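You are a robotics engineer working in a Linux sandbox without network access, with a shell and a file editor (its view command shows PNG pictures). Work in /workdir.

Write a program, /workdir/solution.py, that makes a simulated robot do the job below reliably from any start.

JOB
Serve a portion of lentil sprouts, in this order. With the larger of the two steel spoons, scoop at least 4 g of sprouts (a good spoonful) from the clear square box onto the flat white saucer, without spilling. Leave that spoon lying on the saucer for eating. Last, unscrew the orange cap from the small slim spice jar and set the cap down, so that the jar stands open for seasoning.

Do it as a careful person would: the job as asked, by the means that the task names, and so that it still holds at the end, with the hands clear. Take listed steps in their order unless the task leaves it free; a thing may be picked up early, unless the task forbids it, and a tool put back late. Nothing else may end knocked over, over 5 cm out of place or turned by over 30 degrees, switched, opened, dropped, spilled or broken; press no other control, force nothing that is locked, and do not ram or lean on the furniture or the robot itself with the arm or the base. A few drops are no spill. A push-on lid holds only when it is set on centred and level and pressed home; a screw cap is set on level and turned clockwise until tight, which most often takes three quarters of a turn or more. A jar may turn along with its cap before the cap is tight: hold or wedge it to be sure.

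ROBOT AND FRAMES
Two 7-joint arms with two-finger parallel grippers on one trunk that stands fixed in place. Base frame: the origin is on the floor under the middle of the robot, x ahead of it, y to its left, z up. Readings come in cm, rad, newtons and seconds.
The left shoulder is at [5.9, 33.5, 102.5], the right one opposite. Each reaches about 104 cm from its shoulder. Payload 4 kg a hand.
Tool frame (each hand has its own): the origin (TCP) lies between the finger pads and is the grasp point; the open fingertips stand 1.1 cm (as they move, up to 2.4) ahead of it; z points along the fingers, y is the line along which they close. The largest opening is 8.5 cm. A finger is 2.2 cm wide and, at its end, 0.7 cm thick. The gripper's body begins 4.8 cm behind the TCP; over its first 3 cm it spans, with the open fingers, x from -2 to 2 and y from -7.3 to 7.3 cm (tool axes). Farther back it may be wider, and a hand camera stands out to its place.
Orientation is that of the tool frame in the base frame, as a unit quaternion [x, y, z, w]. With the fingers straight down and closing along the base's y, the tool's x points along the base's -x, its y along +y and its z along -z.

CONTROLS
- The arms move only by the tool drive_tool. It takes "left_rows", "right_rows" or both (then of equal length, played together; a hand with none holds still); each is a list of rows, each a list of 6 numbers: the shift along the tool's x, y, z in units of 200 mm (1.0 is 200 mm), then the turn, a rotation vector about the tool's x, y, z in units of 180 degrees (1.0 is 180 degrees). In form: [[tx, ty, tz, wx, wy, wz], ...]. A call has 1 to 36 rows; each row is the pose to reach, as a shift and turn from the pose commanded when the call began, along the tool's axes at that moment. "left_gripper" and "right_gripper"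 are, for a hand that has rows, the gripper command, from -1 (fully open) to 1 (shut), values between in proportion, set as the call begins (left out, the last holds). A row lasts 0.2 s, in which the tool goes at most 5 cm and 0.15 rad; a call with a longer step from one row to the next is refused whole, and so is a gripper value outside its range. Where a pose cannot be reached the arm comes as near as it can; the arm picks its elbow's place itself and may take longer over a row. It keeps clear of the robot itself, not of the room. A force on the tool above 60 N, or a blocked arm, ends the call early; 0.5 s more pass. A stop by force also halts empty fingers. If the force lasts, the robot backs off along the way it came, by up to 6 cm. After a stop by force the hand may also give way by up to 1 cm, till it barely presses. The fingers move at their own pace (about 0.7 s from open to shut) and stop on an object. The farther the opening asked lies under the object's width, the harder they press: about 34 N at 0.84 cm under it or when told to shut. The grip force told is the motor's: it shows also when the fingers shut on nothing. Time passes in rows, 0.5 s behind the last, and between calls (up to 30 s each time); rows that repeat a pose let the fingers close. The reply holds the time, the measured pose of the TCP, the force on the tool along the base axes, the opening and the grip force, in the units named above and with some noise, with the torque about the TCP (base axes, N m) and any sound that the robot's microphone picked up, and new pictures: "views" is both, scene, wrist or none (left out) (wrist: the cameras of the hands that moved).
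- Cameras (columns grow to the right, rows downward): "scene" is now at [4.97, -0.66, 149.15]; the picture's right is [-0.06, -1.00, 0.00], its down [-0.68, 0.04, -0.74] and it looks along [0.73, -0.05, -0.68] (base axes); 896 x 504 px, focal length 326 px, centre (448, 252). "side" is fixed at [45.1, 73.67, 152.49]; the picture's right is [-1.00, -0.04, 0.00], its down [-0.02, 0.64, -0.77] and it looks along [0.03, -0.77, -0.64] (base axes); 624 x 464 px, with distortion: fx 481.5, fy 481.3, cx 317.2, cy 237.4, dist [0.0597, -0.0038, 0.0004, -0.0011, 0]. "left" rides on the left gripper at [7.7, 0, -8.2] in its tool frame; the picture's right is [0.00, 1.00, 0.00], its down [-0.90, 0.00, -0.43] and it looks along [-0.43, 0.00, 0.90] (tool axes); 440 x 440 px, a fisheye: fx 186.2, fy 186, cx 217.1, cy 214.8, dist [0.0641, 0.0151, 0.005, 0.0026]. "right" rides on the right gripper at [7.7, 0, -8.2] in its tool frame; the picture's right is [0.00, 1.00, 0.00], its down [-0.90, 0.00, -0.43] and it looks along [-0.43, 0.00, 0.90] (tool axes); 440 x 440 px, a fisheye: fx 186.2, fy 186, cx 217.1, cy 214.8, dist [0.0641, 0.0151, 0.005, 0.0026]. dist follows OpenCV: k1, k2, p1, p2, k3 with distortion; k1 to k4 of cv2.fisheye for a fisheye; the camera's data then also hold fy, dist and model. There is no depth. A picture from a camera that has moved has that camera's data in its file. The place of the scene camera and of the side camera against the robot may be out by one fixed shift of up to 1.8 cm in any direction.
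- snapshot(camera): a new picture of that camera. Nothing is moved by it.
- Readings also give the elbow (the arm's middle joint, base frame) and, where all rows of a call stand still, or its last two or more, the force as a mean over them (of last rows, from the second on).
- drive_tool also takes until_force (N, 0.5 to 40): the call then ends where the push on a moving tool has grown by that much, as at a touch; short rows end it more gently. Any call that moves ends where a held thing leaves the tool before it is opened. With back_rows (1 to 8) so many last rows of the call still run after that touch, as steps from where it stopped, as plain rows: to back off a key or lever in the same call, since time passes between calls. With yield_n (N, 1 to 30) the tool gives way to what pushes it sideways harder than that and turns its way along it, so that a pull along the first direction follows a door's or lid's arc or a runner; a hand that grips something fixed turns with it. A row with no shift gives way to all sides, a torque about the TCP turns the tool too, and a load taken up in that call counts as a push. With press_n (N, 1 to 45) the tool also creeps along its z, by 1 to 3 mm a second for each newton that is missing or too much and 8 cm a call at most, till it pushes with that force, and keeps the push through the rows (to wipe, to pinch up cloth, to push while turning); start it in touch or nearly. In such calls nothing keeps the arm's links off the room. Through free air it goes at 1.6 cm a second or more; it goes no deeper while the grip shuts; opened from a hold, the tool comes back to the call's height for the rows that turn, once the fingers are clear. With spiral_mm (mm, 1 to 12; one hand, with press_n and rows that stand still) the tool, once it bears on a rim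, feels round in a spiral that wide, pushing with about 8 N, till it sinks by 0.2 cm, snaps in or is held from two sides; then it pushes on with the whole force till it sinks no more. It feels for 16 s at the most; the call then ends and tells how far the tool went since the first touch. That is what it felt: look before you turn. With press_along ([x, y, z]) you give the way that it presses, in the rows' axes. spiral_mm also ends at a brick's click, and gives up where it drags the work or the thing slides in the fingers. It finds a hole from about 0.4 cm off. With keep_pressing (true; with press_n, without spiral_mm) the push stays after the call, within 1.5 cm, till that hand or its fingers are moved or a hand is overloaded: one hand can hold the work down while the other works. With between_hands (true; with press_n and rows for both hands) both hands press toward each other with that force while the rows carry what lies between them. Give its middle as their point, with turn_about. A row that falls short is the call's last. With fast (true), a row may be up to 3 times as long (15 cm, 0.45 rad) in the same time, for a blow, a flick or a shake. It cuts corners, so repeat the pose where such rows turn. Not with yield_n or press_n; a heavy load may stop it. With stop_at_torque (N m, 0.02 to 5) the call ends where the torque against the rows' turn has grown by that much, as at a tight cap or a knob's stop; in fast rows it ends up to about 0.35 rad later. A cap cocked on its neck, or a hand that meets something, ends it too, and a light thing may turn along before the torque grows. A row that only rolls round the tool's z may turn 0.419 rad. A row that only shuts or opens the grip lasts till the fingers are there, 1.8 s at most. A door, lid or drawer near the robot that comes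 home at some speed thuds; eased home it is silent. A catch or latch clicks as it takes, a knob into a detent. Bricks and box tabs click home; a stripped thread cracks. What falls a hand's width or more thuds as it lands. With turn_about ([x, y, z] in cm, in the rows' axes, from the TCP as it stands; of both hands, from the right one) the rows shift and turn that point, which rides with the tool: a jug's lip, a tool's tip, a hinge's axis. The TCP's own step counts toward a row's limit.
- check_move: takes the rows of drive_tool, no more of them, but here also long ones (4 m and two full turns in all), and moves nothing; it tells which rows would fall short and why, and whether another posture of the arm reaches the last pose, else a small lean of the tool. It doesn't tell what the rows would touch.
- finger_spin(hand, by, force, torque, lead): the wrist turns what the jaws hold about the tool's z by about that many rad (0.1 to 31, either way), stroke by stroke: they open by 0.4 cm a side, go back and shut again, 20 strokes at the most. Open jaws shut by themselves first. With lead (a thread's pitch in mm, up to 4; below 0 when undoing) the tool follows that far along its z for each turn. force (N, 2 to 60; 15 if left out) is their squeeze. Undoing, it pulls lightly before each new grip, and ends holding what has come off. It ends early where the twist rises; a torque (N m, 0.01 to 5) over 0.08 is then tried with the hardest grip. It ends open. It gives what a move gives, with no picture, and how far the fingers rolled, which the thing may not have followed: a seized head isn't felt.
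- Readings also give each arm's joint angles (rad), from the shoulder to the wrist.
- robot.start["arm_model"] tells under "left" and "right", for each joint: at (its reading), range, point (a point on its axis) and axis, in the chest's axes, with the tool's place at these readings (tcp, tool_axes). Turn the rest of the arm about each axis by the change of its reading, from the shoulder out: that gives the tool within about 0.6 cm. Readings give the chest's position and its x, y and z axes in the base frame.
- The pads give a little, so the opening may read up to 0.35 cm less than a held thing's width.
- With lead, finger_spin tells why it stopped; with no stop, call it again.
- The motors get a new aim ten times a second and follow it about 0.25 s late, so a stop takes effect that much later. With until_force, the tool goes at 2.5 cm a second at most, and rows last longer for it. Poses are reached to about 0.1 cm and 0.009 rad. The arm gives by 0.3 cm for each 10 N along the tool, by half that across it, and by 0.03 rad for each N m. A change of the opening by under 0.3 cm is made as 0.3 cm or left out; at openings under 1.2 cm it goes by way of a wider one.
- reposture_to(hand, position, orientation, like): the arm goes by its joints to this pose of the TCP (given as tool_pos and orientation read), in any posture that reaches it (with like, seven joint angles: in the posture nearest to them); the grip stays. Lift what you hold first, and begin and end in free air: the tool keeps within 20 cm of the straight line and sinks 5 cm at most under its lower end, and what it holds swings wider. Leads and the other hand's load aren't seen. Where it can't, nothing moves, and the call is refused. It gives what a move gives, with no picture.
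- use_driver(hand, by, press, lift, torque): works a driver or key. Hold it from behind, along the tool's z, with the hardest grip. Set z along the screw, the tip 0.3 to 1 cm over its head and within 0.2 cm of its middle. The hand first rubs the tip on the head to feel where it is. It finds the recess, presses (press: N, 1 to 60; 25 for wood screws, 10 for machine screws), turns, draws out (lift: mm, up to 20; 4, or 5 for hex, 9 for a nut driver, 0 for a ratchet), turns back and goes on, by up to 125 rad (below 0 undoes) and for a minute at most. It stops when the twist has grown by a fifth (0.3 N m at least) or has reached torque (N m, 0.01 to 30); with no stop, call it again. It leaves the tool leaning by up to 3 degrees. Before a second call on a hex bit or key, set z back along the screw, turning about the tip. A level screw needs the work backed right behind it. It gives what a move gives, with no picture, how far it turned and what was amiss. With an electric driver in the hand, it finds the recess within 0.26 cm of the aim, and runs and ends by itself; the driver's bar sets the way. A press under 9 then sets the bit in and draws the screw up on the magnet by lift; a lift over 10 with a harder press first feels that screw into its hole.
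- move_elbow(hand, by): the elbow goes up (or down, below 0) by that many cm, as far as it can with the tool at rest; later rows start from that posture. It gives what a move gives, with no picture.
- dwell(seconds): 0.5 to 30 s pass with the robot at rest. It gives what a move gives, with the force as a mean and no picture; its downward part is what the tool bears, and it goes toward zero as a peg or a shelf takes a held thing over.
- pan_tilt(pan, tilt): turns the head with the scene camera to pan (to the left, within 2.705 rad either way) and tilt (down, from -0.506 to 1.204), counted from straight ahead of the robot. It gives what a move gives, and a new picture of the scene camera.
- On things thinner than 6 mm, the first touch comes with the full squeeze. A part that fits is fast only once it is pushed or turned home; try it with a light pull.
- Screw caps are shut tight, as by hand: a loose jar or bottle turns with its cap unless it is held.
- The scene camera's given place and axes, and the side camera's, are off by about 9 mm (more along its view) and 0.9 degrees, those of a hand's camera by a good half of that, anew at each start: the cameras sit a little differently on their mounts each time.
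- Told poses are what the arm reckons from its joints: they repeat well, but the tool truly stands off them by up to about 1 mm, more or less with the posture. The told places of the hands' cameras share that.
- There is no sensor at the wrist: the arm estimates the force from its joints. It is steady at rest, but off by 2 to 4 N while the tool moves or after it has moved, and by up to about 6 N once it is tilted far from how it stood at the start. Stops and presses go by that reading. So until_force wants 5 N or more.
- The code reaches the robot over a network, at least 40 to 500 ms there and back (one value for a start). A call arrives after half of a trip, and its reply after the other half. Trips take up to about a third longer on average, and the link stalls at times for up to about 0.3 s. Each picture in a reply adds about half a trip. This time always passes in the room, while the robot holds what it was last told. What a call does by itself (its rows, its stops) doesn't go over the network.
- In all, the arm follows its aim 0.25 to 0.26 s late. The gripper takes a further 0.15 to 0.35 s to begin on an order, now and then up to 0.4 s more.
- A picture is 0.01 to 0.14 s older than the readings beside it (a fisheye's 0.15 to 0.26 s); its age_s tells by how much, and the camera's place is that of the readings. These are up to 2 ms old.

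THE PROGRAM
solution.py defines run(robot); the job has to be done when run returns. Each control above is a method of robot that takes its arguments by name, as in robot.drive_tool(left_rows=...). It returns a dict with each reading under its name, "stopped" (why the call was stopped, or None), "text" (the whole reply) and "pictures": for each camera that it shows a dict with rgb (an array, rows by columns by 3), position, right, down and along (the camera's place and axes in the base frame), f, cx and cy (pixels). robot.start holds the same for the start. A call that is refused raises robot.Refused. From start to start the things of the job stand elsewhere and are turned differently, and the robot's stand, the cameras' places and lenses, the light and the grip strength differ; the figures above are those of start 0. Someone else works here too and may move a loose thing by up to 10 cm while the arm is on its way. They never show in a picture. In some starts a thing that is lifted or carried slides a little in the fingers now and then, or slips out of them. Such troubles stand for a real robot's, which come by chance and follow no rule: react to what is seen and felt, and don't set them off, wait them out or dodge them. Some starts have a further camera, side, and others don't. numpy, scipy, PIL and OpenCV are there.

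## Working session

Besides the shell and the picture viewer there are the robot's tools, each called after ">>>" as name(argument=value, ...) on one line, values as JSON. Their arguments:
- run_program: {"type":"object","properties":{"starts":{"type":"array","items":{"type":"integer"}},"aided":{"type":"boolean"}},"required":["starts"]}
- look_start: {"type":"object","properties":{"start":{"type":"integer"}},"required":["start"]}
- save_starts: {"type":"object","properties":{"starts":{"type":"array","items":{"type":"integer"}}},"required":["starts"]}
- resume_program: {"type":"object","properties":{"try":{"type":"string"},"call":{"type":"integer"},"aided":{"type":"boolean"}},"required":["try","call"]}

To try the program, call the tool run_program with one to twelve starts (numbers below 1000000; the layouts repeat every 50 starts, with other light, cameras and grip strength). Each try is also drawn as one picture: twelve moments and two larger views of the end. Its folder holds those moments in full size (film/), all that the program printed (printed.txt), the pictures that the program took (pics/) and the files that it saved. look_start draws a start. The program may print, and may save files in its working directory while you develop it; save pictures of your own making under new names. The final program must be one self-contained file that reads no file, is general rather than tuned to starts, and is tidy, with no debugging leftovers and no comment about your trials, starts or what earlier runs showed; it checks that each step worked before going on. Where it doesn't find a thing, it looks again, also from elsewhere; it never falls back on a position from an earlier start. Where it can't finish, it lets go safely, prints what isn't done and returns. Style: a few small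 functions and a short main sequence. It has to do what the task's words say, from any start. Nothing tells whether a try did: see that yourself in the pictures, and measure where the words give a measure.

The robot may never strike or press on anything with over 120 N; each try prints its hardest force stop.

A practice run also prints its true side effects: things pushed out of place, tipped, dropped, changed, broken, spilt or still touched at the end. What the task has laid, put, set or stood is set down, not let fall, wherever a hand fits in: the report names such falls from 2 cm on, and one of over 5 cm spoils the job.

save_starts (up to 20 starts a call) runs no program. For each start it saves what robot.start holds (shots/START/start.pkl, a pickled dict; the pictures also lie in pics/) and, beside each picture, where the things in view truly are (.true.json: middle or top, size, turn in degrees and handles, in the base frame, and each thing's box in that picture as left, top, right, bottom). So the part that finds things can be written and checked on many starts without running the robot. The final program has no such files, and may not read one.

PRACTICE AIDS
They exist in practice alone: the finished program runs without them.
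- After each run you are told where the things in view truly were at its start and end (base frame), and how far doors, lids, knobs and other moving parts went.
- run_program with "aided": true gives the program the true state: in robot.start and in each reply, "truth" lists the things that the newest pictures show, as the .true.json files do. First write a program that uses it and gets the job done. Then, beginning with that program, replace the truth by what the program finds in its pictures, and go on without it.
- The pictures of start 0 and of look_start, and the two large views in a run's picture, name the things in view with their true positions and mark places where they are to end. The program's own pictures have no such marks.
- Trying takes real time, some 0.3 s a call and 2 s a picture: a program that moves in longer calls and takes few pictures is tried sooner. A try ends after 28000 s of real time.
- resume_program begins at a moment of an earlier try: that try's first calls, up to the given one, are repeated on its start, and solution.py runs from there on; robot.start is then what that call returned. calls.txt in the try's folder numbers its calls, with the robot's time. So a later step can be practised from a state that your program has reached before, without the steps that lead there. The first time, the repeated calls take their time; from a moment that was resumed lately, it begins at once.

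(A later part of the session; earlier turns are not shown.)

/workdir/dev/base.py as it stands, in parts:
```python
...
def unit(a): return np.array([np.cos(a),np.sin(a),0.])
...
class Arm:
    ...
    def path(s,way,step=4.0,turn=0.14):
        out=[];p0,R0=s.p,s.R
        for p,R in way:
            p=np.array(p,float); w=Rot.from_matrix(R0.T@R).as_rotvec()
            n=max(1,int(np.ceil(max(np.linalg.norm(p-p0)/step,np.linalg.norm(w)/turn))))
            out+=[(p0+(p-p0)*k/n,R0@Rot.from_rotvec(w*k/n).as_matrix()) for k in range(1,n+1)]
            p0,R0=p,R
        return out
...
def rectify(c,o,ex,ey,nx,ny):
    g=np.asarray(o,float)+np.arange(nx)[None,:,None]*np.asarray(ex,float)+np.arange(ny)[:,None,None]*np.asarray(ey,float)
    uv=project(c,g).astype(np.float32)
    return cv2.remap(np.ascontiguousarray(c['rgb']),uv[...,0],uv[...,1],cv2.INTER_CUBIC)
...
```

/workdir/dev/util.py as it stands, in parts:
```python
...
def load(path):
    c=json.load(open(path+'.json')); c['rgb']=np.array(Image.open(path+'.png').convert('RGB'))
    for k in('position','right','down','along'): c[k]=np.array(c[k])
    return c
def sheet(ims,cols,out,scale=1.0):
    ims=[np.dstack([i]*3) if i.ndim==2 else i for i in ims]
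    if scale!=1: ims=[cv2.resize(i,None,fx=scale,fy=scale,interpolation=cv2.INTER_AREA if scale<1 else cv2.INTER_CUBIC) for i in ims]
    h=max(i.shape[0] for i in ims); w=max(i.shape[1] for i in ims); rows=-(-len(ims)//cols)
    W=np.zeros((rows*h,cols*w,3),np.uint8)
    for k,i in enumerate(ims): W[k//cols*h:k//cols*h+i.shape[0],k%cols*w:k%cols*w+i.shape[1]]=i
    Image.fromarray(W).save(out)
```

>>> run_program(starts=[100,150,200,250,300,350,400,450], aided=true)

```text
start 100: the program ran to its end; ended at 129 s after 80 calls; force stops 0; side effects: none; picture: runs/011_start100/film.png
truly, at the start (base frame, cm): spoon middle [51.6, -15.6, 90.9], turned -35.0 degrees; sprout box middle [56.0, 3.1, 93.3], turned -90.0 degrees; saucer middle [51.6, 31.1, 90.9], turned 74.0 degrees; spice jar middle [74.3, -0.3, 95.0], turned -140.0 degrees; lid middle [74.3, -0.3, 99.4], turned -140.0 degrees
truly, at the end (base frame, cm): spoon middle [46.8, 30.9, 91.8], turned 22.0 degrees; sprout box middle [56.0, 3.1, 93.3], turned -90.0 degrees; saucer middle [51.6, 31.1, 90.9], turned 74.0 degrees; spice jar middle [74.3, -0.3, 95.0], turned -140.0 degrees; lid middle [50.0, 48.0, 90.9], turned 76.0 degrees; tumbler middle [75.0, 45.1, 94.6], turned -90.0 degrees; teaspoon middle [73.0, 55.1, 90.7], turned 10.0 degrees; kitchen scale middle [77.5, -33.2, 90.9], turned -90.0 degrees; top counter drawer middle [62.7, 58.0, 77.8], slid to 0.0 (shut 0.0, open 47.5); box lid middle [100.0, -8.0, 90.5], turned -90.0 degrees; kitchen scale tare button middle [68.9, -38.7, 91.9], slid to -0.0 (shut 0.0, open 0.2); mill head middle [84.0, 61.1, 102.1], turned to 0.0 degrees (shut 0.0, open 360.0); pepper mill middle [84.0, 61.1, 95.1], turned -90.0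 degrees; bottle cap middle [88.4, 29.3, 108.6], turned -70.0 degrees; oil bottle middle [88.4, 29.3, 99.6], turned -70.0 degrees; lentil jar middle [105.0, -28.5, 93.9], turned -90.0 degrees
truly, parts that move: kitchen scale tare button slides from 0 (shut) to 2 (open) mm: -0 at the start, -0 to -0 on the way, -0 at the end; top counter drawer slides from 0 (shut) to 475 (open) mm: 0 at the start, 0 to 0 on the way, 0 at the end; mill head turns from 0 (shut) to 360 (open) degrees: 0 at the start, 0 to 0 on the way, 0 at the end; second counter drawer slides from 0 (shut) to 475 (open) mm: 0 at the start, 0 to 0 on the way, 0 at the end
grip spoon rel [ 3.  -0.   3.8] z 90.9 yaw -35.0 tilt 0 w 1.07 31.5
lift spoon rel [ 2.9 -0.1  3.8] z 99.8 yaw -35.0 tilt 0 w 1.07 31.9
over spoon rel [2.9 0.  3.8] z 101.9 yaw 36.0 tilt 10 w 1.07 31.7
in spoon rel [2.9 0.  3.8] z 99.8 yaw 36.0 tilt 42 w 1.07 31.9
scoop spoon rel [ 3.  -0.   3.9] z 98.9 yaw 36.0 tilt 8 w 1.07 31.9
carry spoon rel [ 3.  -0.   3.8] z 98.9 yaw 25.0 tilt 8 w 1.07 31.9
dump1 spoon rel [ 3.  -0.   3.8] z 96.2 yaw 25.0 tilt 47 w 1.07 31.9
dump3 spoon rel [2.9 0.  3.8] z 99.0 yaw 26.0 tilt 73 w 1.07 31.8
lay spoon rel [ 2.9 -0.   3.8] z 92.6 yaw 25.0 tilt 6 w 1.07 32.3
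left spoon rel [-1.3  0.2 11.6] z 91.8 yaw 22.0 tilt 5 w 2.55 0.1
grip spice jar rel [1.2 0.  0.5] z 95.0 yaw -140.0 tilt 0 w 4.25 31.6
lift spice jar rel [ 1.2 -0.   0.5] z 104.0 yaw -140.0 tilt 0 w 4.25 31.3
carry spice jar rel [ 1.2 -0.   0.5] z 104.0 yaw -130.0 tilt 0 w 4.25 31.9
stroke 0 3.92 -0.25 -0.12
stroke 1 3.88 0.02 -0.06
stroke 2 3.88 0.04 0.03
stroke 3 3.88 -0.16 pull [ 0.65  0.   -0.6   0.  ] 106.1
off lid rel [-0.   0.   1.5] z 109.4 yaw -169.0 tilt 0 w 3.88 31.3
off lid rel [ 0.  -0.1  1.4] z 113.4 yaw -169.0 tilt 0 w 3.88 31.3
carry lid rel [ 30.2 -30.8  -0.8] z 112.7 yaw -80.0 tilt 0 w 3.88 31.6
STOP/short stopped in row 1 (left hand): the force on the tool changed by as much as was asked; the commanded pose now lies on the row's line, as far along as the tool got [50. 48. 91.] [49.99 47.97 92.34]
down lid rel [ 0.  -0.   1.4] z 90.9 yaw 76.0 tilt 0 w 3.88 31.5
back spice jar rel [1.3 0.1 0.4] z 104.1 yaw -140.0 tilt 0 w 4.25 31.6
STOP/short stopped in row 1 (right hand): the force on the tool changed by as much as was asked; the commanded pose now lies on the row's line, as far along as the tool got [74. -1. 93.] [73.98 -0.99 93.99]
down spice jar rel [1.2 0.  0.4] z 95.0 yaw -140.0 tilt 0 w 4.25 31.6
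end spice jar rel [-10.8  -0.   11.9] z 95.0 yaw -140.0 tilt 0 w 8.53 0.1

start 150: the program ran to its end; ended at 143 s after 80 calls; force stops 0; side effects: none; picture: runs/011_start150/film.png
truly, at the start (base frame, cm): spoon middle [51.6, -15.6, 90.9], turned -35.0 degrees; sprout box middle [56.0, 3.1, 93.3], turned -90.0 degrees; saucer middle [51.6, 31.1, 90.9], turned 74.0 degrees; spice jar middle [74.3, -0.3, 95.0], turned -140.0 degrees; lid middle [74.3, -0.3, 99.4], turned -140.0 degrees; kitchen scale tare button middle [68.9, -38.7, 91.9], slid to -0.0 (shut 0.0, open 0.2)
truly, at the end (base frame, cm): spoon middle [46.9, 30.9, 91.8], turned 23.0 degrees; sprout box middle [56.0, 3.1, 93.3], turned -90.0 degrees; saucer middle [51.6, 31.1, 90.9], turned 73.0 degrees; spice jar middle [74.2, -0.5, 95.0], turned -130.0 degrees; lid middle [50.0, 47.9, 90.9], turned 82.0 degrees; tumbler middle [75.0, 45.1, 94.6], turned -90.0 degrees; teaspoon middle [73.0, 55.1, 90.7], turned 10.0 degrees; kitchen scale middle [77.5, -33.2, 90.9], turned -90.0 degrees; top counter drawer middle [62.7, 58.0, 77.8], slid to 0.0 (shut 0.0, open 47.5); box lid middle [100.0, -8.0, 90.5], turned -90.0 degrees; kitchen scale tare button middle [68.9, -38.7, 91.9], slid to -0.0 (shut 0.0, open 0.2); mill head middle [84.0, 61.1, 102.1], turned to 0.0 degrees (shut 0.0, open 360.0); pepper mill middle [84.0, 61.1, 95.1], turned -90.0 degrees; bottle cap middle [88.4, 29.3, 108.6], turned -70.0 degrees; jar lid middle [105.0, -28.5, 97.4], turned -90.0 degrees; oil bottle middle [88.4, 29.3, 99.6], turned -70.0 degrees
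truly, parts that move: kitchen scale tare button slides from 0 (shut) to 2 (open) mm: -0 at the start, -0 to -0 on the way, -0 at the end; top counter drawer slides from 0 (shut) to 475 (open) mm: 0 at the start, 0 to 0 on the way, 0 at the end; dial turns from 0 (shut) to 355 (open) degrees: 0 at the start, 0 to 0 on the way, 0 at the end; mill head turns from 0 (shut) to 360 (open) degrees: 0 at the start, 0 to 0 on the way, 0 at the end; second counter drawer slides from 0 (shut) to 475 (open) mm: 0 at the start, 0 to 0 on the way, 0 at the end
grip spoon rel [3.  0.  3.7] z 90.9 yaw -35.0 tilt 1 w 1.08 35.2
lift spoon rel [2.9 0.  3.8] z 99.9 yaw -35.0 tilt 1 w 1.08 35.1
over spoon rel [2.9 0.1 3.8] z 102.0 yaw 36.0 tilt 10 w 1.08 34.6
in spoon rel [2.9 0.  3.8] z 99.8 yaw 36.0 tilt 42 w 1.08 34.7
scoop spoon rel [2.9 0.  3.7] z 99.0 yaw 36.0 tilt 8 w 1.08 35.1
carry spoon rel [ 2.6 -0.   4. ] z 98.5 yaw 25.0 tilt 4 w 1.04 34.3
dump1 spoon rel [2.6 0.  3.9] z 96.1 yaw 28.0 tilt 50 w 1.04 34.8
dump3 spoon rel [2.6 0.  3.9] z 99.1 yaw 30.0 tilt 76 w 1.04 34.7
lay spoon rel [2.7 0.  3.9] z 92.6 yaw 25.0 tilt 7 w 1.04 35.2
left spoon rel [-1.3  0.2 11.8] z 91.8 yaw 23.0 tilt 6 w 2.52 0.0
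grip spice jar rel [1.2 0.  0.4] z 95.0 yaw -140.0 tilt 0 w 4.25 34.8
lift spice jar rel [ 1.1 -0.   0.4] z 104.0 yaw -140.0 tilt 0 w 4.25 34.6
carry spice jar rel [0.8 0.1 0.3] z 103.7 yaw -121.0 tilt 1 w 4.12 31.1
stroke 0 3.83 -0.32 0.01
stroke 1 3.89 0.09 0.03
stroke 2 3.89 0.1 0.1
stroke 3 3.89 0.11 pull [ 0.64  0.02 -1.5   0.6 ] 114.8
off lid rel [ 0.  -0.   1.5] z 109.1 yaw -161.0 tilt 1 w 3.89 34.7
off lid rel [-0.   0.   1.4] z 113.1 yaw -161.0 tilt 1 w 3.89 34.6
carry lid rel [ 30.2 -30.8  -0.7] z 112.7 yaw -80.0 tilt 0 w 3.89 34.4
STOP/short stopped in row 1 (left hand): the force on the tool changed by as much as was asked; the commanded pose now lies on the row's line, as far along as the tool got [50. 48. 91.] [49.94 47.99 92.39]
down lid rel [ 0.1 -0.   1.5] z 90.9 yaw 82.0 tilt 1 w 3.89 34.3
back spice jar rel [0.2 0.  0.3] z 103.1 yaw -130.0 tilt 1 w 4.12 30.8
STOP/short stopped in row 1 (right hand): the force on the tool changed by as much as was asked; the commanded pose now lies on the row's line, as far along as the tool got [74. -1. 93.] [73.99 -0.93 94.88]
down spice jar rel [0.2 0.1 0.3] z 95.0 yaw -130.0 tilt 1 w 4.12 31.0
end spice jar rel [-11.7  -0.   11.7] z 95.0 yaw -130.0 tilt 0 w 8.51 0.0

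start 200: the program ran to its end; ended at 146 s after 80 calls; force stops 0; side effects: none; picture: runs/011_start200/film.png
truly, at the start (base frame, cm): spoon middle [51.6, -15.6, 90.9], turned -35.0 degrees; sprout box middle [56.0, 3.1, 93.3], turned -90.0 degrees; saucer middle [51.6, 31.1, 90.9], turned 74.0 degrees; spice jar middle [74.3, -0.3, 95.0], turned -140.0 degrees; lid middle [74.3, -0.3, 99.4], turned -140.0 degrees
truly, at the end (base frame, cm): spoon middle [47.1, 30.8, 91.9], turned 22.0 degrees; sprout box middle [56.0, 3.1, 93.3], turned -90.0 degrees; saucer middle [51.6, 31.1, 90.9], turned 74.0 degrees; spice jar middle [74.4, -0.3, 95.0], turned -141.0 degrees; lid middle [50.0, 48.1, 90.9], turned 76.0 degrees; tumbler middle [75.0, 45.1, 94.6], turned -90.0 degrees; teaspoon middle [73.0, 55.1, 90.7], turned 10.0 degrees; kitchen scale middle [77.5, -33.2, 90.9], turned -90.0 degrees; top counter drawer middle [62.7, 58.0, 77.8], slid to 0.0 (shut 0.0, open 47.5); box lid middle [100.0, -8.0, 90.5], turned -90.0 degrees; kitchen scale tare button middle [68.9, -38.7, 91.9], slid to -0.0 (shut 0.0, open 0.2); mill head middle [84.0, 61.1, 102.1], turned to 0.0 degrees (shut 0.0, open 360.0); pepper mill middle [84.0, 61.1, 95.1], turned -90.0 degrees; bottle cap middle [88.4, 29.3, 108.6], turned -70.0 degrees; oil bottle middle [88.4, 29.3, 99.6], turned -70.0 degrees; lentil jar middle [105.0, -28.5, 93.9], turned -90.0 degrees
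truly, parts that move: kitchen scale tare button slides from 0 (shut) to 2 (open) mm: -0 at the start, -0 to -0 on the way, -0 at the end; top counter drawer slides from 0 (shut) to 475 (open) mm: 0 at the start, 0 to 0 on the way, 0 at the end; mill head turns from 0 (shut) to 360 (open) degrees: 0 at the start, 0 to 0 on the way, 0 at the end; second counter drawer slides from 0 (shut) to 475 (open) mm: 0 at the start, 0 to 0 on the way, 0 at the end
grip spoon rel [3.  0.  3.8] z 90.9 yaw -35.0 tilt 0 w 1.08 34.5
lift spoon rel [3.1 0.1 3.8] z 99.9 yaw -35.0 tilt 0 w 1.08 34.8
over spoon rel [3.  0.  3.7] z 102.1 yaw 36.0 tilt 10 w 1.08 34.2
in spoon rel [2.9 0.  3.8] z 99.9 yaw 36.0 tilt 42 w 1.08 34.5
scoop spoon rel [3.  0.  3.7] z 99.1 yaw 36.0 tilt 8 w 1.08 34.9
carry spoon rel [3.  0.1 3.8] z 99.0 yaw 25.0 tilt 8 w 1.08 34.7
dump1 spoon rel [ 3.1 -0.   3.6] z 96.4 yaw 25.0 tilt 47 w 1.08 34.7
dump3 spoon rel [ 3.  -0.1  3.5] z 99.2 yaw 25.0 tilt 72 w 1.08 35.1
lay spoon rel [3.  0.1 3.8] z 92.8 yaw 25.0 tilt 5 w 1.08 33.9
left spoon rel [-1.1  0.4 11.6] z 91.9 yaw 22.0 tilt 5 w 2.56 0.0
grip spice jar rel [1.2 0.2 0.5] z 95.0 yaw -141.0 tilt 0 w 4.28 34.4
lift spice jar rel [1.1 0.  0.5] z 103.9 yaw -141.0 tilt 0 w 4.28 34.5
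carry spice jar rel [1.1 0.1 0.5] z 103.9 yaw -130.0 tilt 0 w 4.28 34.8
stroke 0 3.92 -0.34 -0.08
stroke 1 3.88 0.02 -0.02
stroke 2 3.88 0.12 0.07
stroke 3 3.88 -0.17 pull [ 0.75  0.01 -0.2   0.1 ] 118.8
off lid rel [0.  0.  1.4] z 109.4 yaw -170.0 tilt 0 w 3.88 34.4
off lid rel [0.  0.  1.3] z 113.5 yaw -170.0 tilt 0 w 3.88 34.0
carry lid rel [ 30.  -30.9  -0.5] z 112.7 yaw -80.0 tilt 0 w 3.88 34.5
STOP/short stopped in row 1 (left hand): the force on the tool changed by as much as was asked; the commanded pose now lies on the row's line, as far along as the tool got [50. 48. 91.] [50.04 48.   92.27]
down lid rel [-0.  -0.1  1.3] z 91.0 yaw 75.0 tilt 0 w 3.88 33.7
back spice jar rel [1.2 0.1 0.4] z 104.0 yaw -141.0 tilt 0 w 4.28 34.2
STOP/short stopped in row 1 (right hand): the force on the tool changed by as much as was asked; the commanded pose now lies on the row's line, as far along as the tool got [74. -1. 93.] [74.   -0.91 94.04]
down spice jar rel [1.1 0.1 0.4] z 95.0 yaw -141.0 tilt 0 w 4.24 34.6
end spice jar rel [-10.8   0.2  11.8] z 95.0 yaw -141.0 tilt 0 w 8.52 0.0

start 250: the program ran to its end; ended at 149 s after 82 calls; force stops 0; side effects: none; picture: runs/011_start250/film.png
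truly, at the start (base frame, cm): spoon middle [51.6, -15.6, 90.9], turned -35.0 degrees; sprout box middle [56.0, 3.1, 93.3], turned -90.0 degrees; saucer middle [51.6, 31.1, 90.9], turned 74.0 degrees; spice jar middle [74.3, -0.3, 95.0], turned -140.0 degrees; lid middle [74.3, -0.3, 99.4], turned -140.0 degrees; kitchen scale tare button middle [68.9, -38.7, 91.9], slid to -0.0 (shut 0.0, open 0.2); kitchen scale middle [77.5, -33.2, 90.9], turned -90.0 degrees
truly, at the end (base frame, cm): spoon middle [46.8, 30.8, 91.8], turned 19.0 degrees; sprout box middle [56.0, 3.1, 93.3], turned -90.0 degrees; saucer middle [51.6, 31.1, 90.9], turned 74.0 degrees; spice jar middle [74.2, -0.3, 95.0], turned -140.0 degrees; lid middle [50.0, 48.0, 90.9], turned 76.0 degrees; tumbler middle [75.0, 45.1, 94.6], turned -90.0 degrees; teaspoon middle [73.0, 55.1, 90.7], turned 10.0 degrees; kitchen scale middle [77.5, -33.2, 90.9], turned -90.0 degrees; top counter drawer middle [62.7, 58.0, 77.8], slid to 0.0 (shut 0.0, open 47.5); box lid middle [100.0, -8.0, 90.5], turned -90.0 degrees; kitchen scale tare button middle [68.9, -38.7, 91.9], slid to -0.0 (shut 0.0, open 0.2); mill head middle [84.0, 61.1, 102.1], turned to 0.0 degrees (shut 0.0, open 360.0); pepper mill middle [84.0, 61.1, 95.1], turned -90.0 degrees; bottle cap middle [88.4, 29.3, 108.6], turned -70.0 degrees; oil bottle middle [88.4, 29.3, 99.6], turned -70.0 degrees; lentil jar middle [105.0, -28.5, 93.9], turned -90.0 degrees
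truly, parts that move: kitchen scale tare button slides from 0 (shut) to 2 (open) mm: -0 at the start, -0 to -0 on the way, -0 at the end; top counter drawer slides from 0 (shut) to 475 (open) mm: 0 at the start, 0 to 0 on the way, 0 at the end; dial turns from 0 (shut) to 355 (open) degrees: 0 at the start, 0 to 0 on the way, 0 at the end; mill head turns from 0 (shut) to 360 (open) degrees: 0 at the start, 0 to 0 on the way, 0 at the end; second counter drawer slides from 0 (shut) to 475 (open) mm: 0 at the start, 0 to 0 on the way, 0 at the end
   MOVED spoon [51.6, -15.6, 90.9] [50.8, -21.0, 90.9] -40.0
grip spoon rel [ 3.  -0.   3.7] z 90.9 yaw -40.0 tilt 0 w 1.08 35.0
lift spoon rel [2.9 0.  3.8] z 99.8 yaw -40.0 tilt 0 w 1.08 34.8
over spoon rel [2.9 0.  3.8] z 102.0 yaw 36.0 tilt 10 w 1.08 35.0
in spoon rel [ 3.  -0.   3.8] z 99.8 yaw 36.0 tilt 42 w 1.08 34.8
scoop spoon rel [ 3.  -0.   3.8] z 98.9 yaw 36.0 tilt 8 w 1.08 34.9
carry spoon rel [2.9 0.1 3.7] z 99.0 yaw 25.0 tilt 8 w 1.08 34.8
dump1 spoon rel [3.  0.  3.8] z 96.2 yaw 25.0 tilt 47 w 1.08 34.9
dump3 spoon rel [3.  0.  3.8] z 99.0 yaw 25.0 tilt 73 w 1.08 34.7
lay spoon rel [2.9 0.  3.7] z 92.7 yaw 25.0 tilt 5 w 1.08 35.3
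left spoon rel [-1.3  0.3 11.6] z 91.8 yaw 19.0 tilt 5 w 2.56 0.1
grip spice jar rel [1.2 0.  0.5] z 95.0 yaw -140.0 tilt 0 w 4.24 33.9
lift spice jar rel [1.2 0.  0.4] z 104.0 yaw -140.0 tilt 0 w 4.24 34.5
carry spice jar rel [1.2 0.1 0.4] z 104.0 yaw -130.0 tilt 0 w 4.24 34.8
stroke 0 3.92 -0.35 0.05
stroke 1 3.88 -0.08 0.04
stroke 2 3.88 -0.01 0.09
stroke 3 3.88 0.03 pull [ 0.68  0.   -0.2   0.2 ] 120.2
off lid rel [-0.   0.   1.4] z 109.4 yaw -170.0 tilt 0 w 3.88 34.1
off lid rel [-0.1 -0.   1.4] z 113.4 yaw -170.0 tilt 0 w 3.88 34.4
carry lid rel [ 30.2 -30.8  -0.5] z 112.7 yaw -80.0 tilt 0 w 3.88 34.0
STOP/short stopped in row 1 (left hand): the force on the tool changed by as much as was asked; the commanded pose now lies on the row's line, as far along as the tool got [50. 48. 91.] [50.02 48.   92.28]
down lid rel [-0.   0.   1.4] z 90.9 yaw 76.0 tilt 0 w 3.88 33.9
back spice jar rel [1.2 0.  0.4] z 103.9 yaw -140.0 tilt 0 w 4.24 34.7
STOP/short stopped in row 1 (right hand): the force on the tool changed by as much as was asked; the commanded pose now lies on the row's line, as far along as the tool got [74. -1. 93.] [73.93 -0.94 94.04]
down spice jar rel [ 1.2 -0.1  0.5] z 95.0 yaw -140.0 tilt 0 w 4.24 34.2
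end spice jar rel [-10.9   0.   11.6] z 95.0 yaw -140.0 tilt 0 w 8.48 0.1

start 300: the program ran to its end; ended at 138 s after 87 calls; force stops 0; side effects: none; picture: runs/011_start300/film.png
truly, at the start (base frame, cm): spoon middle [51.6, -15.6, 90.9], turned -35.0 degrees; sprout box middle [56.0, 3.1, 93.3], turned -90.0 degrees; saucer middle [51.6, 31.1, 90.9], turned 74.0 degrees; spice jar middle [74.3, -0.3, 95.0], turned -140.0 degrees; lid middle [74.3, -0.3, 99.4], turned -140.0 degrees; kitchen scale tare button middle [68.9, -38.7, 91.9], slid to -0.0 (shut 0.0, open 0.2); kitchen scale middle [77.5, -33.2, 90.9], turned -90.0 degrees
truly, at the end (base frame, cm): spoon middle [46.8, 30.8, 91.8], turned 22.0 degrees; sprout box middle [56.0, 3.1, 93.3], turned -90.0 degrees; saucer middle [51.6, 31.1, 90.9], turned 74.0 degrees; spice jar middle [74.3, -0.5, 95.0], turned -70.0 degrees; lid middle [49.7, 48.2, 90.9], turned 150.0 degrees; tumbler middle [75.0, 45.1, 94.6], turned -90.0 degrees; teaspoon middle [73.0, 55.1, 90.7], turned 10.0 degrees; kitchen scale middle [77.5, -33.2, 90.9], turned -90.0 degrees; top counter drawer middle [62.7, 58.0, 77.8], slid to 0.0 (shut 0.0, open 47.5); box lid middle [100.0, -8.0, 90.5], turned -90.0 degrees; kitchen scale tare button middle [68.9, -38.7, 91.9], slid to -0.0 (shut 0.0, open 0.2); mill head middle [84.0, 61.1, 102.1], turned to 0.0 degrees (shut 0.0, open 360.0); pepper mill middle [84.0, 61.1, 95.1], turned -90.0 degrees; bottle cap middle [88.4, 29.3, 108.6], turned -70.0 degrees; jar lid middle [105.0, -28.5, 97.4], turned -90.0 degrees; oil bottle middle [88.4, 29.3, 99.6], turned -70.0 degrees
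truly, parts that move: kitchen scale tare button slides from 0 (shut) to 2 (open) mm: -0 at the start, -0 to -0 on the way, -0 at the end; top counter drawer slides from 0 (shut) to 475 (open) mm: 0 at the start, 0 to 0 on the way, 0 at the end; dial turns from 0 (shut) to 355 (open) degrees: 0 at the start, 0 to 0 on the way, 0 at the end; mill head turns from 0 (shut) to 360 (open) degrees: 0 at the start, 0 to 0 on the way, 0 at the end; second counter drawer slides from 0 (shut) to 475 (open) mm: 0 at the start, 0 to 0 on the way, 0 at the end
grip spoon rel [ 3.  -0.   3.7] z 90.9 yaw -35.0 tilt 1 w 1.05 38.1
lift spoon rel [ 3.  -0.   3.7] z 99.9 yaw -35.0 tilt 1 w 1.05 38.2
over spoon rel [2.9 0.1 3.7] z 102.0 yaw 36.0 tilt 10 w 1.05 38.3
in spoon rel [2.8 0.1 3.8] z 99.8 yaw 36.0 tilt 42 w 1.05 38.1
scoop spoon rel [2.9 0.  3.8] z 98.9 yaw 36.0 tilt 8 w 1.05 37.5
carry spoon rel [3.  0.1 3.8] z 98.9 yaw 25.0 tilt 8 w 1.05 38.4
dump1 spoon rel [3.  0.  3.7] z 96.2 yaw 25.0 tilt 47 w 1.05 37.7
dump3 spoon rel [ 3.  -0.1  3.7] z 99.0 yaw 25.0 tilt 73 w 1.05 37.9
lay spoon rel [2.9 0.  3.8] z 92.7 yaw 25.0 tilt 5 w 1.05 37.4
left spoon rel [-1.4  0.3 11.5] z 91.8 yaw 22.0 tilt 5 w 2.57 0.0
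grip spice jar rel [ 1.2 -0.   0.5] z 95.0 yaw -141.0 tilt 0 w 4.25 36.9
lift spice jar rel [1.1 0.  0.5] z 104.0 yaw -141.0 tilt 0 w 4.25 37.1
carry spice jar rel [1.2 0.  0.4] z 104.0 yaw -131.0 tilt 0 w 4.25 37.2
stroke 0 3.94 -0.39 -0.01
stroke 1 3.86 0.01 0.05
stroke 2 3.86 -0.02 0.05
stroke 3 3.86 0.07 pull [ 0.56  0.06 -3.1   2.  ] 104.5
stroke 4 3.82 -1.03 pull [ 0.84 -0.01 -1.   -2.1 ] 114.6
off lid rel [-0.2  0.   1.4] z 109.5 yaw -95.0 tilt 0 w 3.86 37.8
off lid rel [-0.2  0.   1.4] z 113.5 yaw -95.0 tilt 0 w 3.86 37.6
carry lid rel [ 30.1 -30.8  -0.6] z 112.7 yaw -80.0 tilt 0 w 3.86 37.9
STOP/short stopped in row 1 (left hand): the force on the tool changed by as much as was asked; the commanded pose now lies on the row's line, as far along as the tool got [50. 48. 91.] [50.01 48.09 92.31]
down lid rel [-0.3 -0.1  1.4] z 90.9 yaw 150.0 tilt 0 w 3.86 37.5
back spice jar rel [1.1 0.1 0.2] z 104.0 yaw -70.0 tilt 0 w 4.13 38.2
STOP/short stopped in row 1 (right hand): the force on the tool changed by as much as was asked; the commanded pose now lies on the row's line, as far along as the tool got [74. -1. 93.] [74.01 -0.98 94.04]
down spice jar rel [1.1 0.1 0.2] z 95.0 yaw -70.0 tilt 0 w 4.13 37.8
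end spice jar rel [-11.    0.   11.6] z 95.0 yaw -70.0 tilt 0 w 8.46 0.1

start 350: the program ran to its end; ended at 133 s after 82 calls; force stops 0; side effects: none; picture: runs/011_start350/film.png
truly, at the start (base frame, cm): spoon middle [51.6, -15.6, 90.9], turned -35.0 degrees; sprout box middle [56.0, 3.1, 93.3], turned -90.0 degrees; saucer middle [51.6, 31.1, 90.9], turned 74.0 degrees; spice jar middle [74.3, -0.3, 95.0], turned -140.0 degrees; lid middle [74.3, -0.3, 99.4], turned -140.0 degrees
truly, at the end (base frame, cm): spoon middle [45.9, 31.2, 91.8], turned 26.0 degrees; sprout box middle [56.0, 3.1, 93.3], turned -90.0 degrees; saucer middle [51.4, 31.4, 90.9], turned 68.0 degrees; spice jar middle [74.3, -0.4, 95.0], turned -131.0 degrees; lid middle [50.0, 48.0, 90.9], turned 82.0 degrees; tumbler middle [75.0, 45.1, 94.6], turned -90.0 degrees; teaspoon middle [73.0, 55.1, 90.7], turned 10.0 degrees; kitchen scale middle [77.5, -33.2, 90.9], turned -90.0 degrees; top counter drawer middle [62.7, 58.0, 77.8], slid to 0.0 (shut 0.0, open 47.5); box lid middle [100.0, -8.0, 90.5], turned -90.0 degrees; kitchen scale tare button middle [68.9, -38.7, 91.9], slid to -0.0 (shut 0.0, open 0.2); mill head middle [84.0, 61.1, 102.1], turned to 0.0 degrees (shut 0.0, open 360.0); pepper mill middle [84.0, 61.1, 95.1], turned -90.0 degrees; bottle cap middle [88.4, 29.3, 108.6], turned -70.0 degrees; jar lid middle [105.0, -28.5, 97.4], turned -90.0 degrees; oil bottle middle [88.4, 29.3, 99.6], turned -70.0 degrees
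truly, parts that move: kitchen scale tare button slides from 0 (shut) to 2 (open) mm: -0 at the start, -0 to -0 on the way, -0 at the end; top counter drawer slides from 0 (shut) to 475 (open) mm: 0 at the start, 0 to 0 on the way, 0 at the end; dial turns from 0 (shut) to 355 (open) degrees: 0 at the start, 0 to 0 on the way, 0 at the end; mill head turns from 0 (shut) to 360 (open) degrees: 0 at the start, 0 to 0 on the way, 0 at the end; second counter drawer slides from 0 (shut) to 475 (open) mm: 0 at the start, 0 to 0 on the way, 0 at the end
   MOVED spoon [51.6, -15.6, 90.9] [48.4, -20.9, 90.9] -32.0
grip spoon rel [ 3.  -0.1  3.7] z 90.9 yaw -30.0 tilt 16 w 1.03 34.8
lift spoon rel [ 2.8 -0.4  4.2] z 99.4 yaw -22.0 tilt 93 w 0.29 29.5
over spoon rel [ 2.8 -0.4  4.1] z 101.6 yaw 46.0 tilt 94 w 0.29 29.2
in spoon rel [ 2.7 -0.4  4.1] z 99.6 yaw 51.0 tilt 98 w 0.29 29.8
scoop spoon rel [ 3.  -0.4  3.9] z 98.8 yaw 46.0 tilt 91 w 0.29 29.9
carry spoon rel [ 2.9 -0.5  3.9] z 98.8 yaw 35.0 tilt 91 w 0.29 29.6
dump1 spoon rel [ 2.9 -0.4  3.9] z 96.4 yaw 36.0 tilt 135 w 0.29 29.5
dump3 spoon rel [ 2.9 -0.4  4. ] z 99.2 yaw 35.0 tilt 148 w 0.29 29.9
   MOVED saucer [51.6, 31.1, 90.9] [51.4, 31.4, 90.9] 68.0
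lay spoon rel [ 3.1 -0.4  3.5] z 93.1 yaw 35.0 tilt 92 w 0.29 29.2
left spoon rel [-2.  -0.5 11.4] z 91.8 yaw 26.0 tilt 18 w 2.6 0.0
grip spice jar rel [1.3 0.1 0.4] z 95.0 yaw -140.0 tilt 0 w 4.25 34.3
lift spice jar rel [1.2 0.1 0.4] z 104.0 yaw -140.0 tilt 0 w 4.25 34.6
carry spice jar rel [1.2 0.1 0.3] z 104.0 yaw -122.0 tilt 1 w 4.16 31.9
stroke 0 3.87 -0.41 -0.11
stroke 1 3.87 -0.08 -0.2
stroke 2 3.87 -0.11 -0.15
stroke 3 3.87 -0.11 pull [ 0.66  0.   -0.3  -0.3 ] 108.9
off lid rel [ 0.  -0.1  1.5] z 109.4 yaw -161.0 tilt 1 w 3.87 34.6
off lid rel [-0.  -0.   1.4] z 113.5 yaw -161.0 tilt 1 w 3.87 35.1
carry lid rel [ 30.1 -30.8  -0.8] z 112.7 yaw -80.0 tilt 0 w 3.87 34.9
STOP/short stopped in row 1 (left hand): the force on the tool changed by as much as was asked; the commanded pose now lies on the row's line, as far along as the tool got [50. 48. 91.] [49.98 48.02 92.35]
down lid rel [0.  0.  1.4] z 90.9 yaw 82.0 tilt 1 w 3.87 34.7
back spice jar rel [1.2 0.1 0.3] z 104.1 yaw -131.0 tilt 1 w 4.16 31.2
STOP/short stopped in row 1 (right hand): the force on the tool changed by as much as was asked; the commanded pose now lies on the row's line, as far along as the tool got [74. -1. 93.] [74.01 -0.94 93.98]
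down spice jar rel [1.2 0.  0.3] z 95.0 yaw -131.0 tilt 0 w 4.16 31.0
end spice jar rel [-10.9   0.1  11.5] z 95.0 yaw -131.0 tilt 0 w 8.47 0.0

start 400: the program ran to its end; ended at 144 s after 80 calls; force stops 0; side effects: none; picture: runs/011_start400/film.png
truly, at the start (base frame, cm): spoon middle [51.6, -15.6, 90.9], turned -35.0 degrees; sprout box middle [56.0, 3.1, 93.3], turned -90.0 degrees; saucer middle [51.6, 31.1, 90.9], turned 74.0 degrees; spice jar middle [74.3, -0.3, 95.0], turned -140.0 degrees
truly, at the end (base frame, cm): spoon middle [47.1, 31.0, 91.8], turned 22.0 degrees; sprout box middle [56.0, 3.1, 93.3], turned -90.0 degrees; saucer middle [51.8, 31.3, 90.9], turned 73.0 degrees; spice jar middle [74.3, -0.3, 95.0], turned -140.0 degrees; lid middle [50.0, 48.0, 90.9], turned 75.0 degrees; tumbler middle [75.0, 45.1, 94.6], turned -90.0 degrees; teaspoon middle [73.0, 55.1, 90.7], turned 10.0 degrees; kitchen scale middle [77.5, -33.2, 90.9], turned -90.0 degrees; top counter drawer middle [62.7, 58.0, 77.8], slid to 0.0 (shut 0.0, open 47.5); box lid middle [100.0, -8.0, 90.5], turned -90.0 degrees; kitchen scale tare button middle [68.9, -38.7, 91.9], slid to -0.0 (shut 0.0, open 0.2); mill head middle [84.0, 61.1, 102.1], turned to 0.0 degrees (shut 0.0, open 360.0); pepper mill middle [84.0, 61.1, 95.1], turned -90.0 degrees; bottle cap middle [88.4, 29.3, 108.6], turned -70.0 degrees; jar lid middle [105.0, -28.5, 97.4], turned -90.0 degrees; oil bottle middle [88.4, 29.3, 99.6], turned -70.0 degrees
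truly, parts that move: kitchen scale tare button slides from 0 (shut) to 2 (open) mm: -0 at the start, -0 to -0 on the way, -0 at the end; top counter drawer slides from 0 (shut) to 475 (open) mm: 0 at the start, 0 to 0 on the way, 0 at the end; dial turns from 0 (shut) to 355 (open) degrees: 0 at the start, 0 to 0 on the way, 0 at the end; mill head turns from 0 (shut) to 360 (open) degrees: 0 at the start, 0 to 0 on the way, 0 at the end; second counter drawer slides from 0 (shut) to 475 (open) mm: 0 at the start, 0 to 0 on the way, 0 at the end
grip spoon rel [2.9 0.  3.7] z 90.9 yaw -35.0 tilt 1 w 1.08 38.3
lift spoon rel [2.9 0.  3.7] z 99.9 yaw -35.0 tilt 1 w 1.08 37.9
over spoon rel [ 2.9 -0.   3.8] z 102.0 yaw 36.0 tilt 10 w 1.08 37.9
in spoon rel [3.  0.  3.8] z 99.8 yaw 35.0 tilt 42 w 1.08 38.1
scoop spoon rel [ 3.  -0.   3.7] z 99.0 yaw 36.0 tilt 8 w 1.08 37.6
carry spoon rel [3.  0.  3.6] z 99.0 yaw 24.0 tilt 9 w 1.08 38.5
dump1 spoon rel [2.9 0.  3.7] z 96.2 yaw 24.0 tilt 47 w 1.08 37.0
dump3 spoon rel [3.  0.1 3.7] z 99.0 yaw 24.0 tilt 73 w 1.08 38.0
   MOVED saucer [51.6, 31.1, 90.9] [51.8, 31.3, 90.9] 73.0
lay spoon rel [2.8 0.1 3.9] z 92.6 yaw 24.0 tilt 8 w 1.03 37.8
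left spoon rel [-1.   0.2 11.7] z 91.8 yaw 22.0 tilt 6 w 2.56 0.1
grip spice jar rel [ 1.2 -0.   0.5] z 95.0 yaw -140.0 tilt 0 w 4.24 37.5
lift spice jar rel [1.2 0.  0.4] z 104.0 yaw -140.0 tilt 0 w 4.24 37.6
carry spice jar rel [ 1.2 -0.   0.5] z 104.0 yaw -130.0 tilt 0 w 4.24 36.9
stroke 0 3.92 -0.38 -0.09
stroke 1 3.89 -0.09 -0.14
stroke 2 3.89 0.03 0.02
stroke 3 3.89 0.0 pull [0.69 0.   0.3  0.1 ] 117.1
off lid rel [-0.  -0.   1.4] z 109.5 yaw -171.0 tilt 0 w 3.89 38.0
off lid rel [-0.   0.   1.4] z 113.4 yaw -171.0 tilt 0 w 3.89 37.5
carry lid rel [ 30.  -30.9  -0.7] z 112.7 yaw -80.0 tilt 0 w 3.89 37.8
STOP/short stopped in row 1 (left hand): the force on the tool changed by as much as was asked; the commanded pose now lies on the row's line, as far along as the tool got [50. 48. 91.] [50.03 47.99 92.33]
down lid rel [-0.  -0.   1.4] z 90.9 yaw 75.0 tilt 0 w 3.89 37.5
back spice jar rel [ 1.2 -0.   0.4] z 104.0 yaw -140.0 tilt 0 w 4.24 37.0
STOP/short stopped in row 1 (right hand): the force on the tool changed by as much as was asked; the commanded pose now lies on the row's line, as far along as the tool got [74. -1. 93.] [73.99 -1.02 94.  ]
down spice jar rel [ 1.2 -0.   0.4] z 95.0 yaw -140.0 tilt 0 w 4.24 37.1
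end spice jar rel [-10.8   0.   11.7] z 95.0 yaw -140.0 tilt 0 w 8.52 0.0

start 450: the program ran to its end; ended at 138 s after 80 calls; force stops 0; side effects: none; picture: runs/011_start450/film.png
truly, at the start (base frame, cm): spoon middle [51.6, -15.6, 90.9], turned -35.0 degrees; sprout box middle [56.0, 3.1, 93.3], turned -90.0 degrees; saucer middle [51.6, 31.1, 90.9], turned 74.0 degrees; spice jar middle [74.3, -0.3, 95.0], turned -140.0 degrees; lid middle [74.3, -0.3, 99.4], turned -140.0 degrees
truly, at the end (base frame, cm): spoon middle [45.6, 30.8, 91.8], turned -20.0 degrees; sprout box middle [56.0, 3.1, 93.3], turned -90.0 degrees; saucer middle [51.6, 31.1, 90.9], turned 73.0 degrees; spice jar middle [74.4, -0.3, 95.0], turned -138.0 degrees; lid middle [50.0, 48.0, 90.9], turned 75.0 degrees; tumbler middle [75.0, 45.1, 94.6], turned -90.0 degrees; teaspoon middle [73.0, 55.1, 90.7], turned 10.0 degrees; kitchen scale middle [77.5, -33.2, 90.9], turned -90.0 degrees; top counter drawer middle [62.7, 58.0, 77.8], slid to 0.0 (shut 0.0, open 47.5); box lid middle [100.0, -8.0, 90.5], turned -90.0 degrees; kitchen scale tare button middle [68.9, -38.7, 91.9], slid to -0.0 (shut 0.0, open 0.2); mill head middle [84.0, 61.1, 102.1], turned to 0.0 degrees (shut 0.0, open 360.0); pepper mill middle [84.0, 61.1, 95.1], turned -90.0 degrees; bottle cap middle [88.4, 29.3, 108.6], turned -70.0 degrees; jar lid middle [105.0, -28.5, 97.4], turned -90.0 degrees; oil bottle middle [88.4, 29.3, 99.6], turned -70.0 degrees
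truly, parts that move: kitchen scale tare button slides from 0 (shut) to 2 (open) mm: -0 at the start, -0 to -0 on the way, -0 at the end; top counter drawer slides from 0 (shut) to 475 (open) mm: 0 at the start, 0 to 0 on the way, 0 at the end; dial turns from 0 (shut) to 355 (open) degrees: 0 at the start, 0 to 0 on the way, 0 at the end; mill head turns from 0 (shut) to 360 (open) degrees: 0 at the start, 0 to 0 on the way, 0 at the end; second counter drawer slides from 0 (shut) to 475 (open) mm: 0 at the start, 0 to 0 on the way, 0 at the end
grip spoon rel [2.9 0.1 3.8] z 90.9 yaw -35.0 tilt 2 w 1.05 29.2
lift spoon rel [2.9 0.1 3.8] z 99.8 yaw -35.0 tilt 2 w 1.05 28.7
over spoon rel [2.9 0.  3.7] z 102.0 yaw 36.0 tilt 10 w 1.05 29.0
in spoon rel [ 2.9 -0.   3.8] z 99.9 yaw 35.0 tilt 42 w 1.05 28.7
scoop spoon rel [2.9 0.  3.8] z 98.9 yaw 36.0 tilt 8 w 1.05 29.1
carry spoon rel [ 2.8 -0.   4. ] z 98.6 yaw 25.0 tilt 5 w 1.05 28.4
dump1 spoon rel [2.5 0.  4. ] z 96.1 yaw 29.0 tilt 52 w 1.05 28.8
dump3 spoon rel [2.5 0.  4. ] z 99.0 yaw 31.0 tilt 78 w 1.05 29.3
lay spoon rel [2.7 0.1 3.8] z 92.6 yaw 25.0 tilt 8 w 1.05 29.0
left spoon rel [-1.5  0.1 11.5] z 91.8 yaw 16.0 tilt 8 w 2.52 0.1
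   MOVED spoon [46.7, 30.9, 91.8] [46.3, 30.3, 91.8] -11.0
grip spice jar rel [1.2 0.  0.5] z 95.0 yaw -140.0 tilt 0 w 4.24 28.1
lift spice jar rel [1.1 0.  0.4] z 104.0 yaw -140.0 tilt 0 w 4.24 29.1
carry spice jar rel [1.2 0.  0.4] z 104.0 yaw -131.0 tilt 0 w 4.24 28.7
stroke 0 3.93 -0.35 -0.19
stroke 1 3.89 -0.06 -0.02
stroke 2 3.89 0.1 0.16
stroke 3 3.89 0.09 pull [0.68 0.01 0.   0.2 ] 112.8
off lid rel [-0.   0.   1.3] z 109.5 yaw -170.0 tilt 0 w 3.89 28.9
off lid rel [-0.  -0.   1.3] z 113.5 yaw -170.0 tilt 0 w 3.89 29.1
carry lid rel [ 30.2 -30.8  -0.7] z 112.7 yaw -80.0 tilt 0 w 3.89 28.8
STOP/short stopped in row 1 (left hand): the force on the tool changed by as much as was asked; the commanded pose now lies on the row's line, as far along as the tool got [50. 48. 91.] [49.96 48.02 92.27]
   MOVED spoon [45.9, 30.6, 91.8] [45.6, 30.7, 91.8] -20.0
down lid rel [0.  0.  1.3] z 91.0 yaw 75.0 tilt 0 w 3.89 29.1
back spice jar rel [1.1 0.1 0.3] z 104.0 yaw -138.0 tilt 0 w 4.24 28.5
STOP/short stopped in row 1 (right hand): the force on the tool changed by as much as was asked; the commanded pose now lies on the row's line, as far along as the tool got [74. -1. 93.] [74.06 -0.97 94.06]
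down spice jar rel [1.1 0.  0.4] z 95.0 yaw -138.0 tilt 0 w 4.24 28.5
end spice jar rel [-10.8   0.1  11.8] z 95.0 yaw -138.0 tilt 0 w 8.53 0.1
```

```bash
ls -l --time-style=+%T /workdir/runs/011*/printed.txt
```

```text
-rw-r--r-- 1 agent agent 1917 13:51:23 /workdir/runs/011_start100/printed.txt
-rw-r--r-- 1 agent agent 1894 13:51:05 /workdir/runs/011_start150/printed.txt
-rw-r--r-- 1 agent agent 1893 13:51:44 /workdir/runs/011_start200/printed.txt
-rw-r--r-- 1 agent agent 1965 13:51:41 /workdir/runs/011_start250/printed.txt
-rw-r--r-- 1 agent agent 1957 13:51:46 /workdir/runs/011_start300/printed.txt
-rw-r--r-- 1 agent agent 2046 13:52:31 /workdir/runs/011_start350/printed.txt
-rw-r--r-- 1 agent agent 1965 13:52:08 /workdir/runs/011_start400/printed.txt
-rw-r--r-- 1 agent agent 2009 13:52:52 /workdir/runs/011_start450/printed.txt
```

```bash
cd /workdir
cat > dev/tr.py <<'E'
import json,glob,pickle,numpy as np
def things(s):
    T={}
    for f in glob.glob(f'/workdir/shots/{s%50}/pics/*.true.json'):
        for t in json.load(open(f))['things']: T[t['name']]=t
    return T
def start(s): return pickle.load(open(f'/workdir/shots/{s}/start.pkl','rb'))
E
python3 - <<'E'
import sys; sys.path.insert(0,'dev')
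from tr import *; from util import *; from base import *
L=np.array([start(s)['left_tool_pos']+[start(s)['left_joint angles'][6]] for s in range(40)]);R=np.array([start(s)['right_tool_pos']+[start(s)['right_joint angles'][6]] for s in range(40)])
print(L.min(0),L.max(0),R.min(0),R.max(0)); print(np.sort(L[:,3]),np.sort(R[:,3]))
print({tuple(np.round(np.abs(start(s)[k]),1)) for s in range(40) for k in('left_orientation','right_orientation')})
print(np.array([start(s)['pictures']['scene']['position'] for s in range(40)]).min(0),np.array([start(s)['pictures']['scene']['position'] for s in range(40)]).max(0),{start(s)['pictures']['scene']['rgb'].shape for s in range(40)})
ims=[]
for s in range(0,24):
    t=things(s)['spoon']; u=unit(np.radians(t['yaw'])); v=np.cross([0,0,1],u); k=0.08
    for cam in('scene','right'):
        ims.append(rectify(start(s)['pictures'][cam],np.array(t['centre'])+13*u+4.4*v,-v*k,-u*k,110,325))
sheet(ims,16,'/tmp/a.png')
E
```

```text
[ 30.99    9.44  111.09    2.347] [ 44.73   37.35  123.28    3.009] [ 32.82  -55.71  111.07   -2.475] [ 47.57   -2.1   121.24    2.656]
[2.347 2.363 2.436 2.484 2.489 2.492 2.494 2.501 2.51  2.527 2.532 2.534
 2.548 2.559 2.571 2.571 2.576 2.58  2.583 2.599 2.601 2.602 2.621 2.632
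 2.632 2.637 2.637 2.644 2.655 2.67  2.679 2.683 2.752 2.761 2.765 2.77
 2.794 2.808 2.937 3.009] [-2.475 -2.466 -2.426 -2.409 -2.358  2.234  2.37   2.405  2.412  2.447
  2.447  2.461  2.484  2.489  2.491  2.491  2.498  2.498  2.499  2.506
  2.51   2.512  2.512  2.517  2.527  2.531  2.531  2.534  2.541  2.548
  2.552  2.559  2.574  2.585  2.592  2.606  2.613  2.644  2.649  2.656]
{(np.float64(0.0), np.float64(1.0), np.float64(0.0), np.float64(0.0))}
[  2.26  -3.01 146.24] [  5.62   3.38 150.46] {(504, 896, 3)}
```

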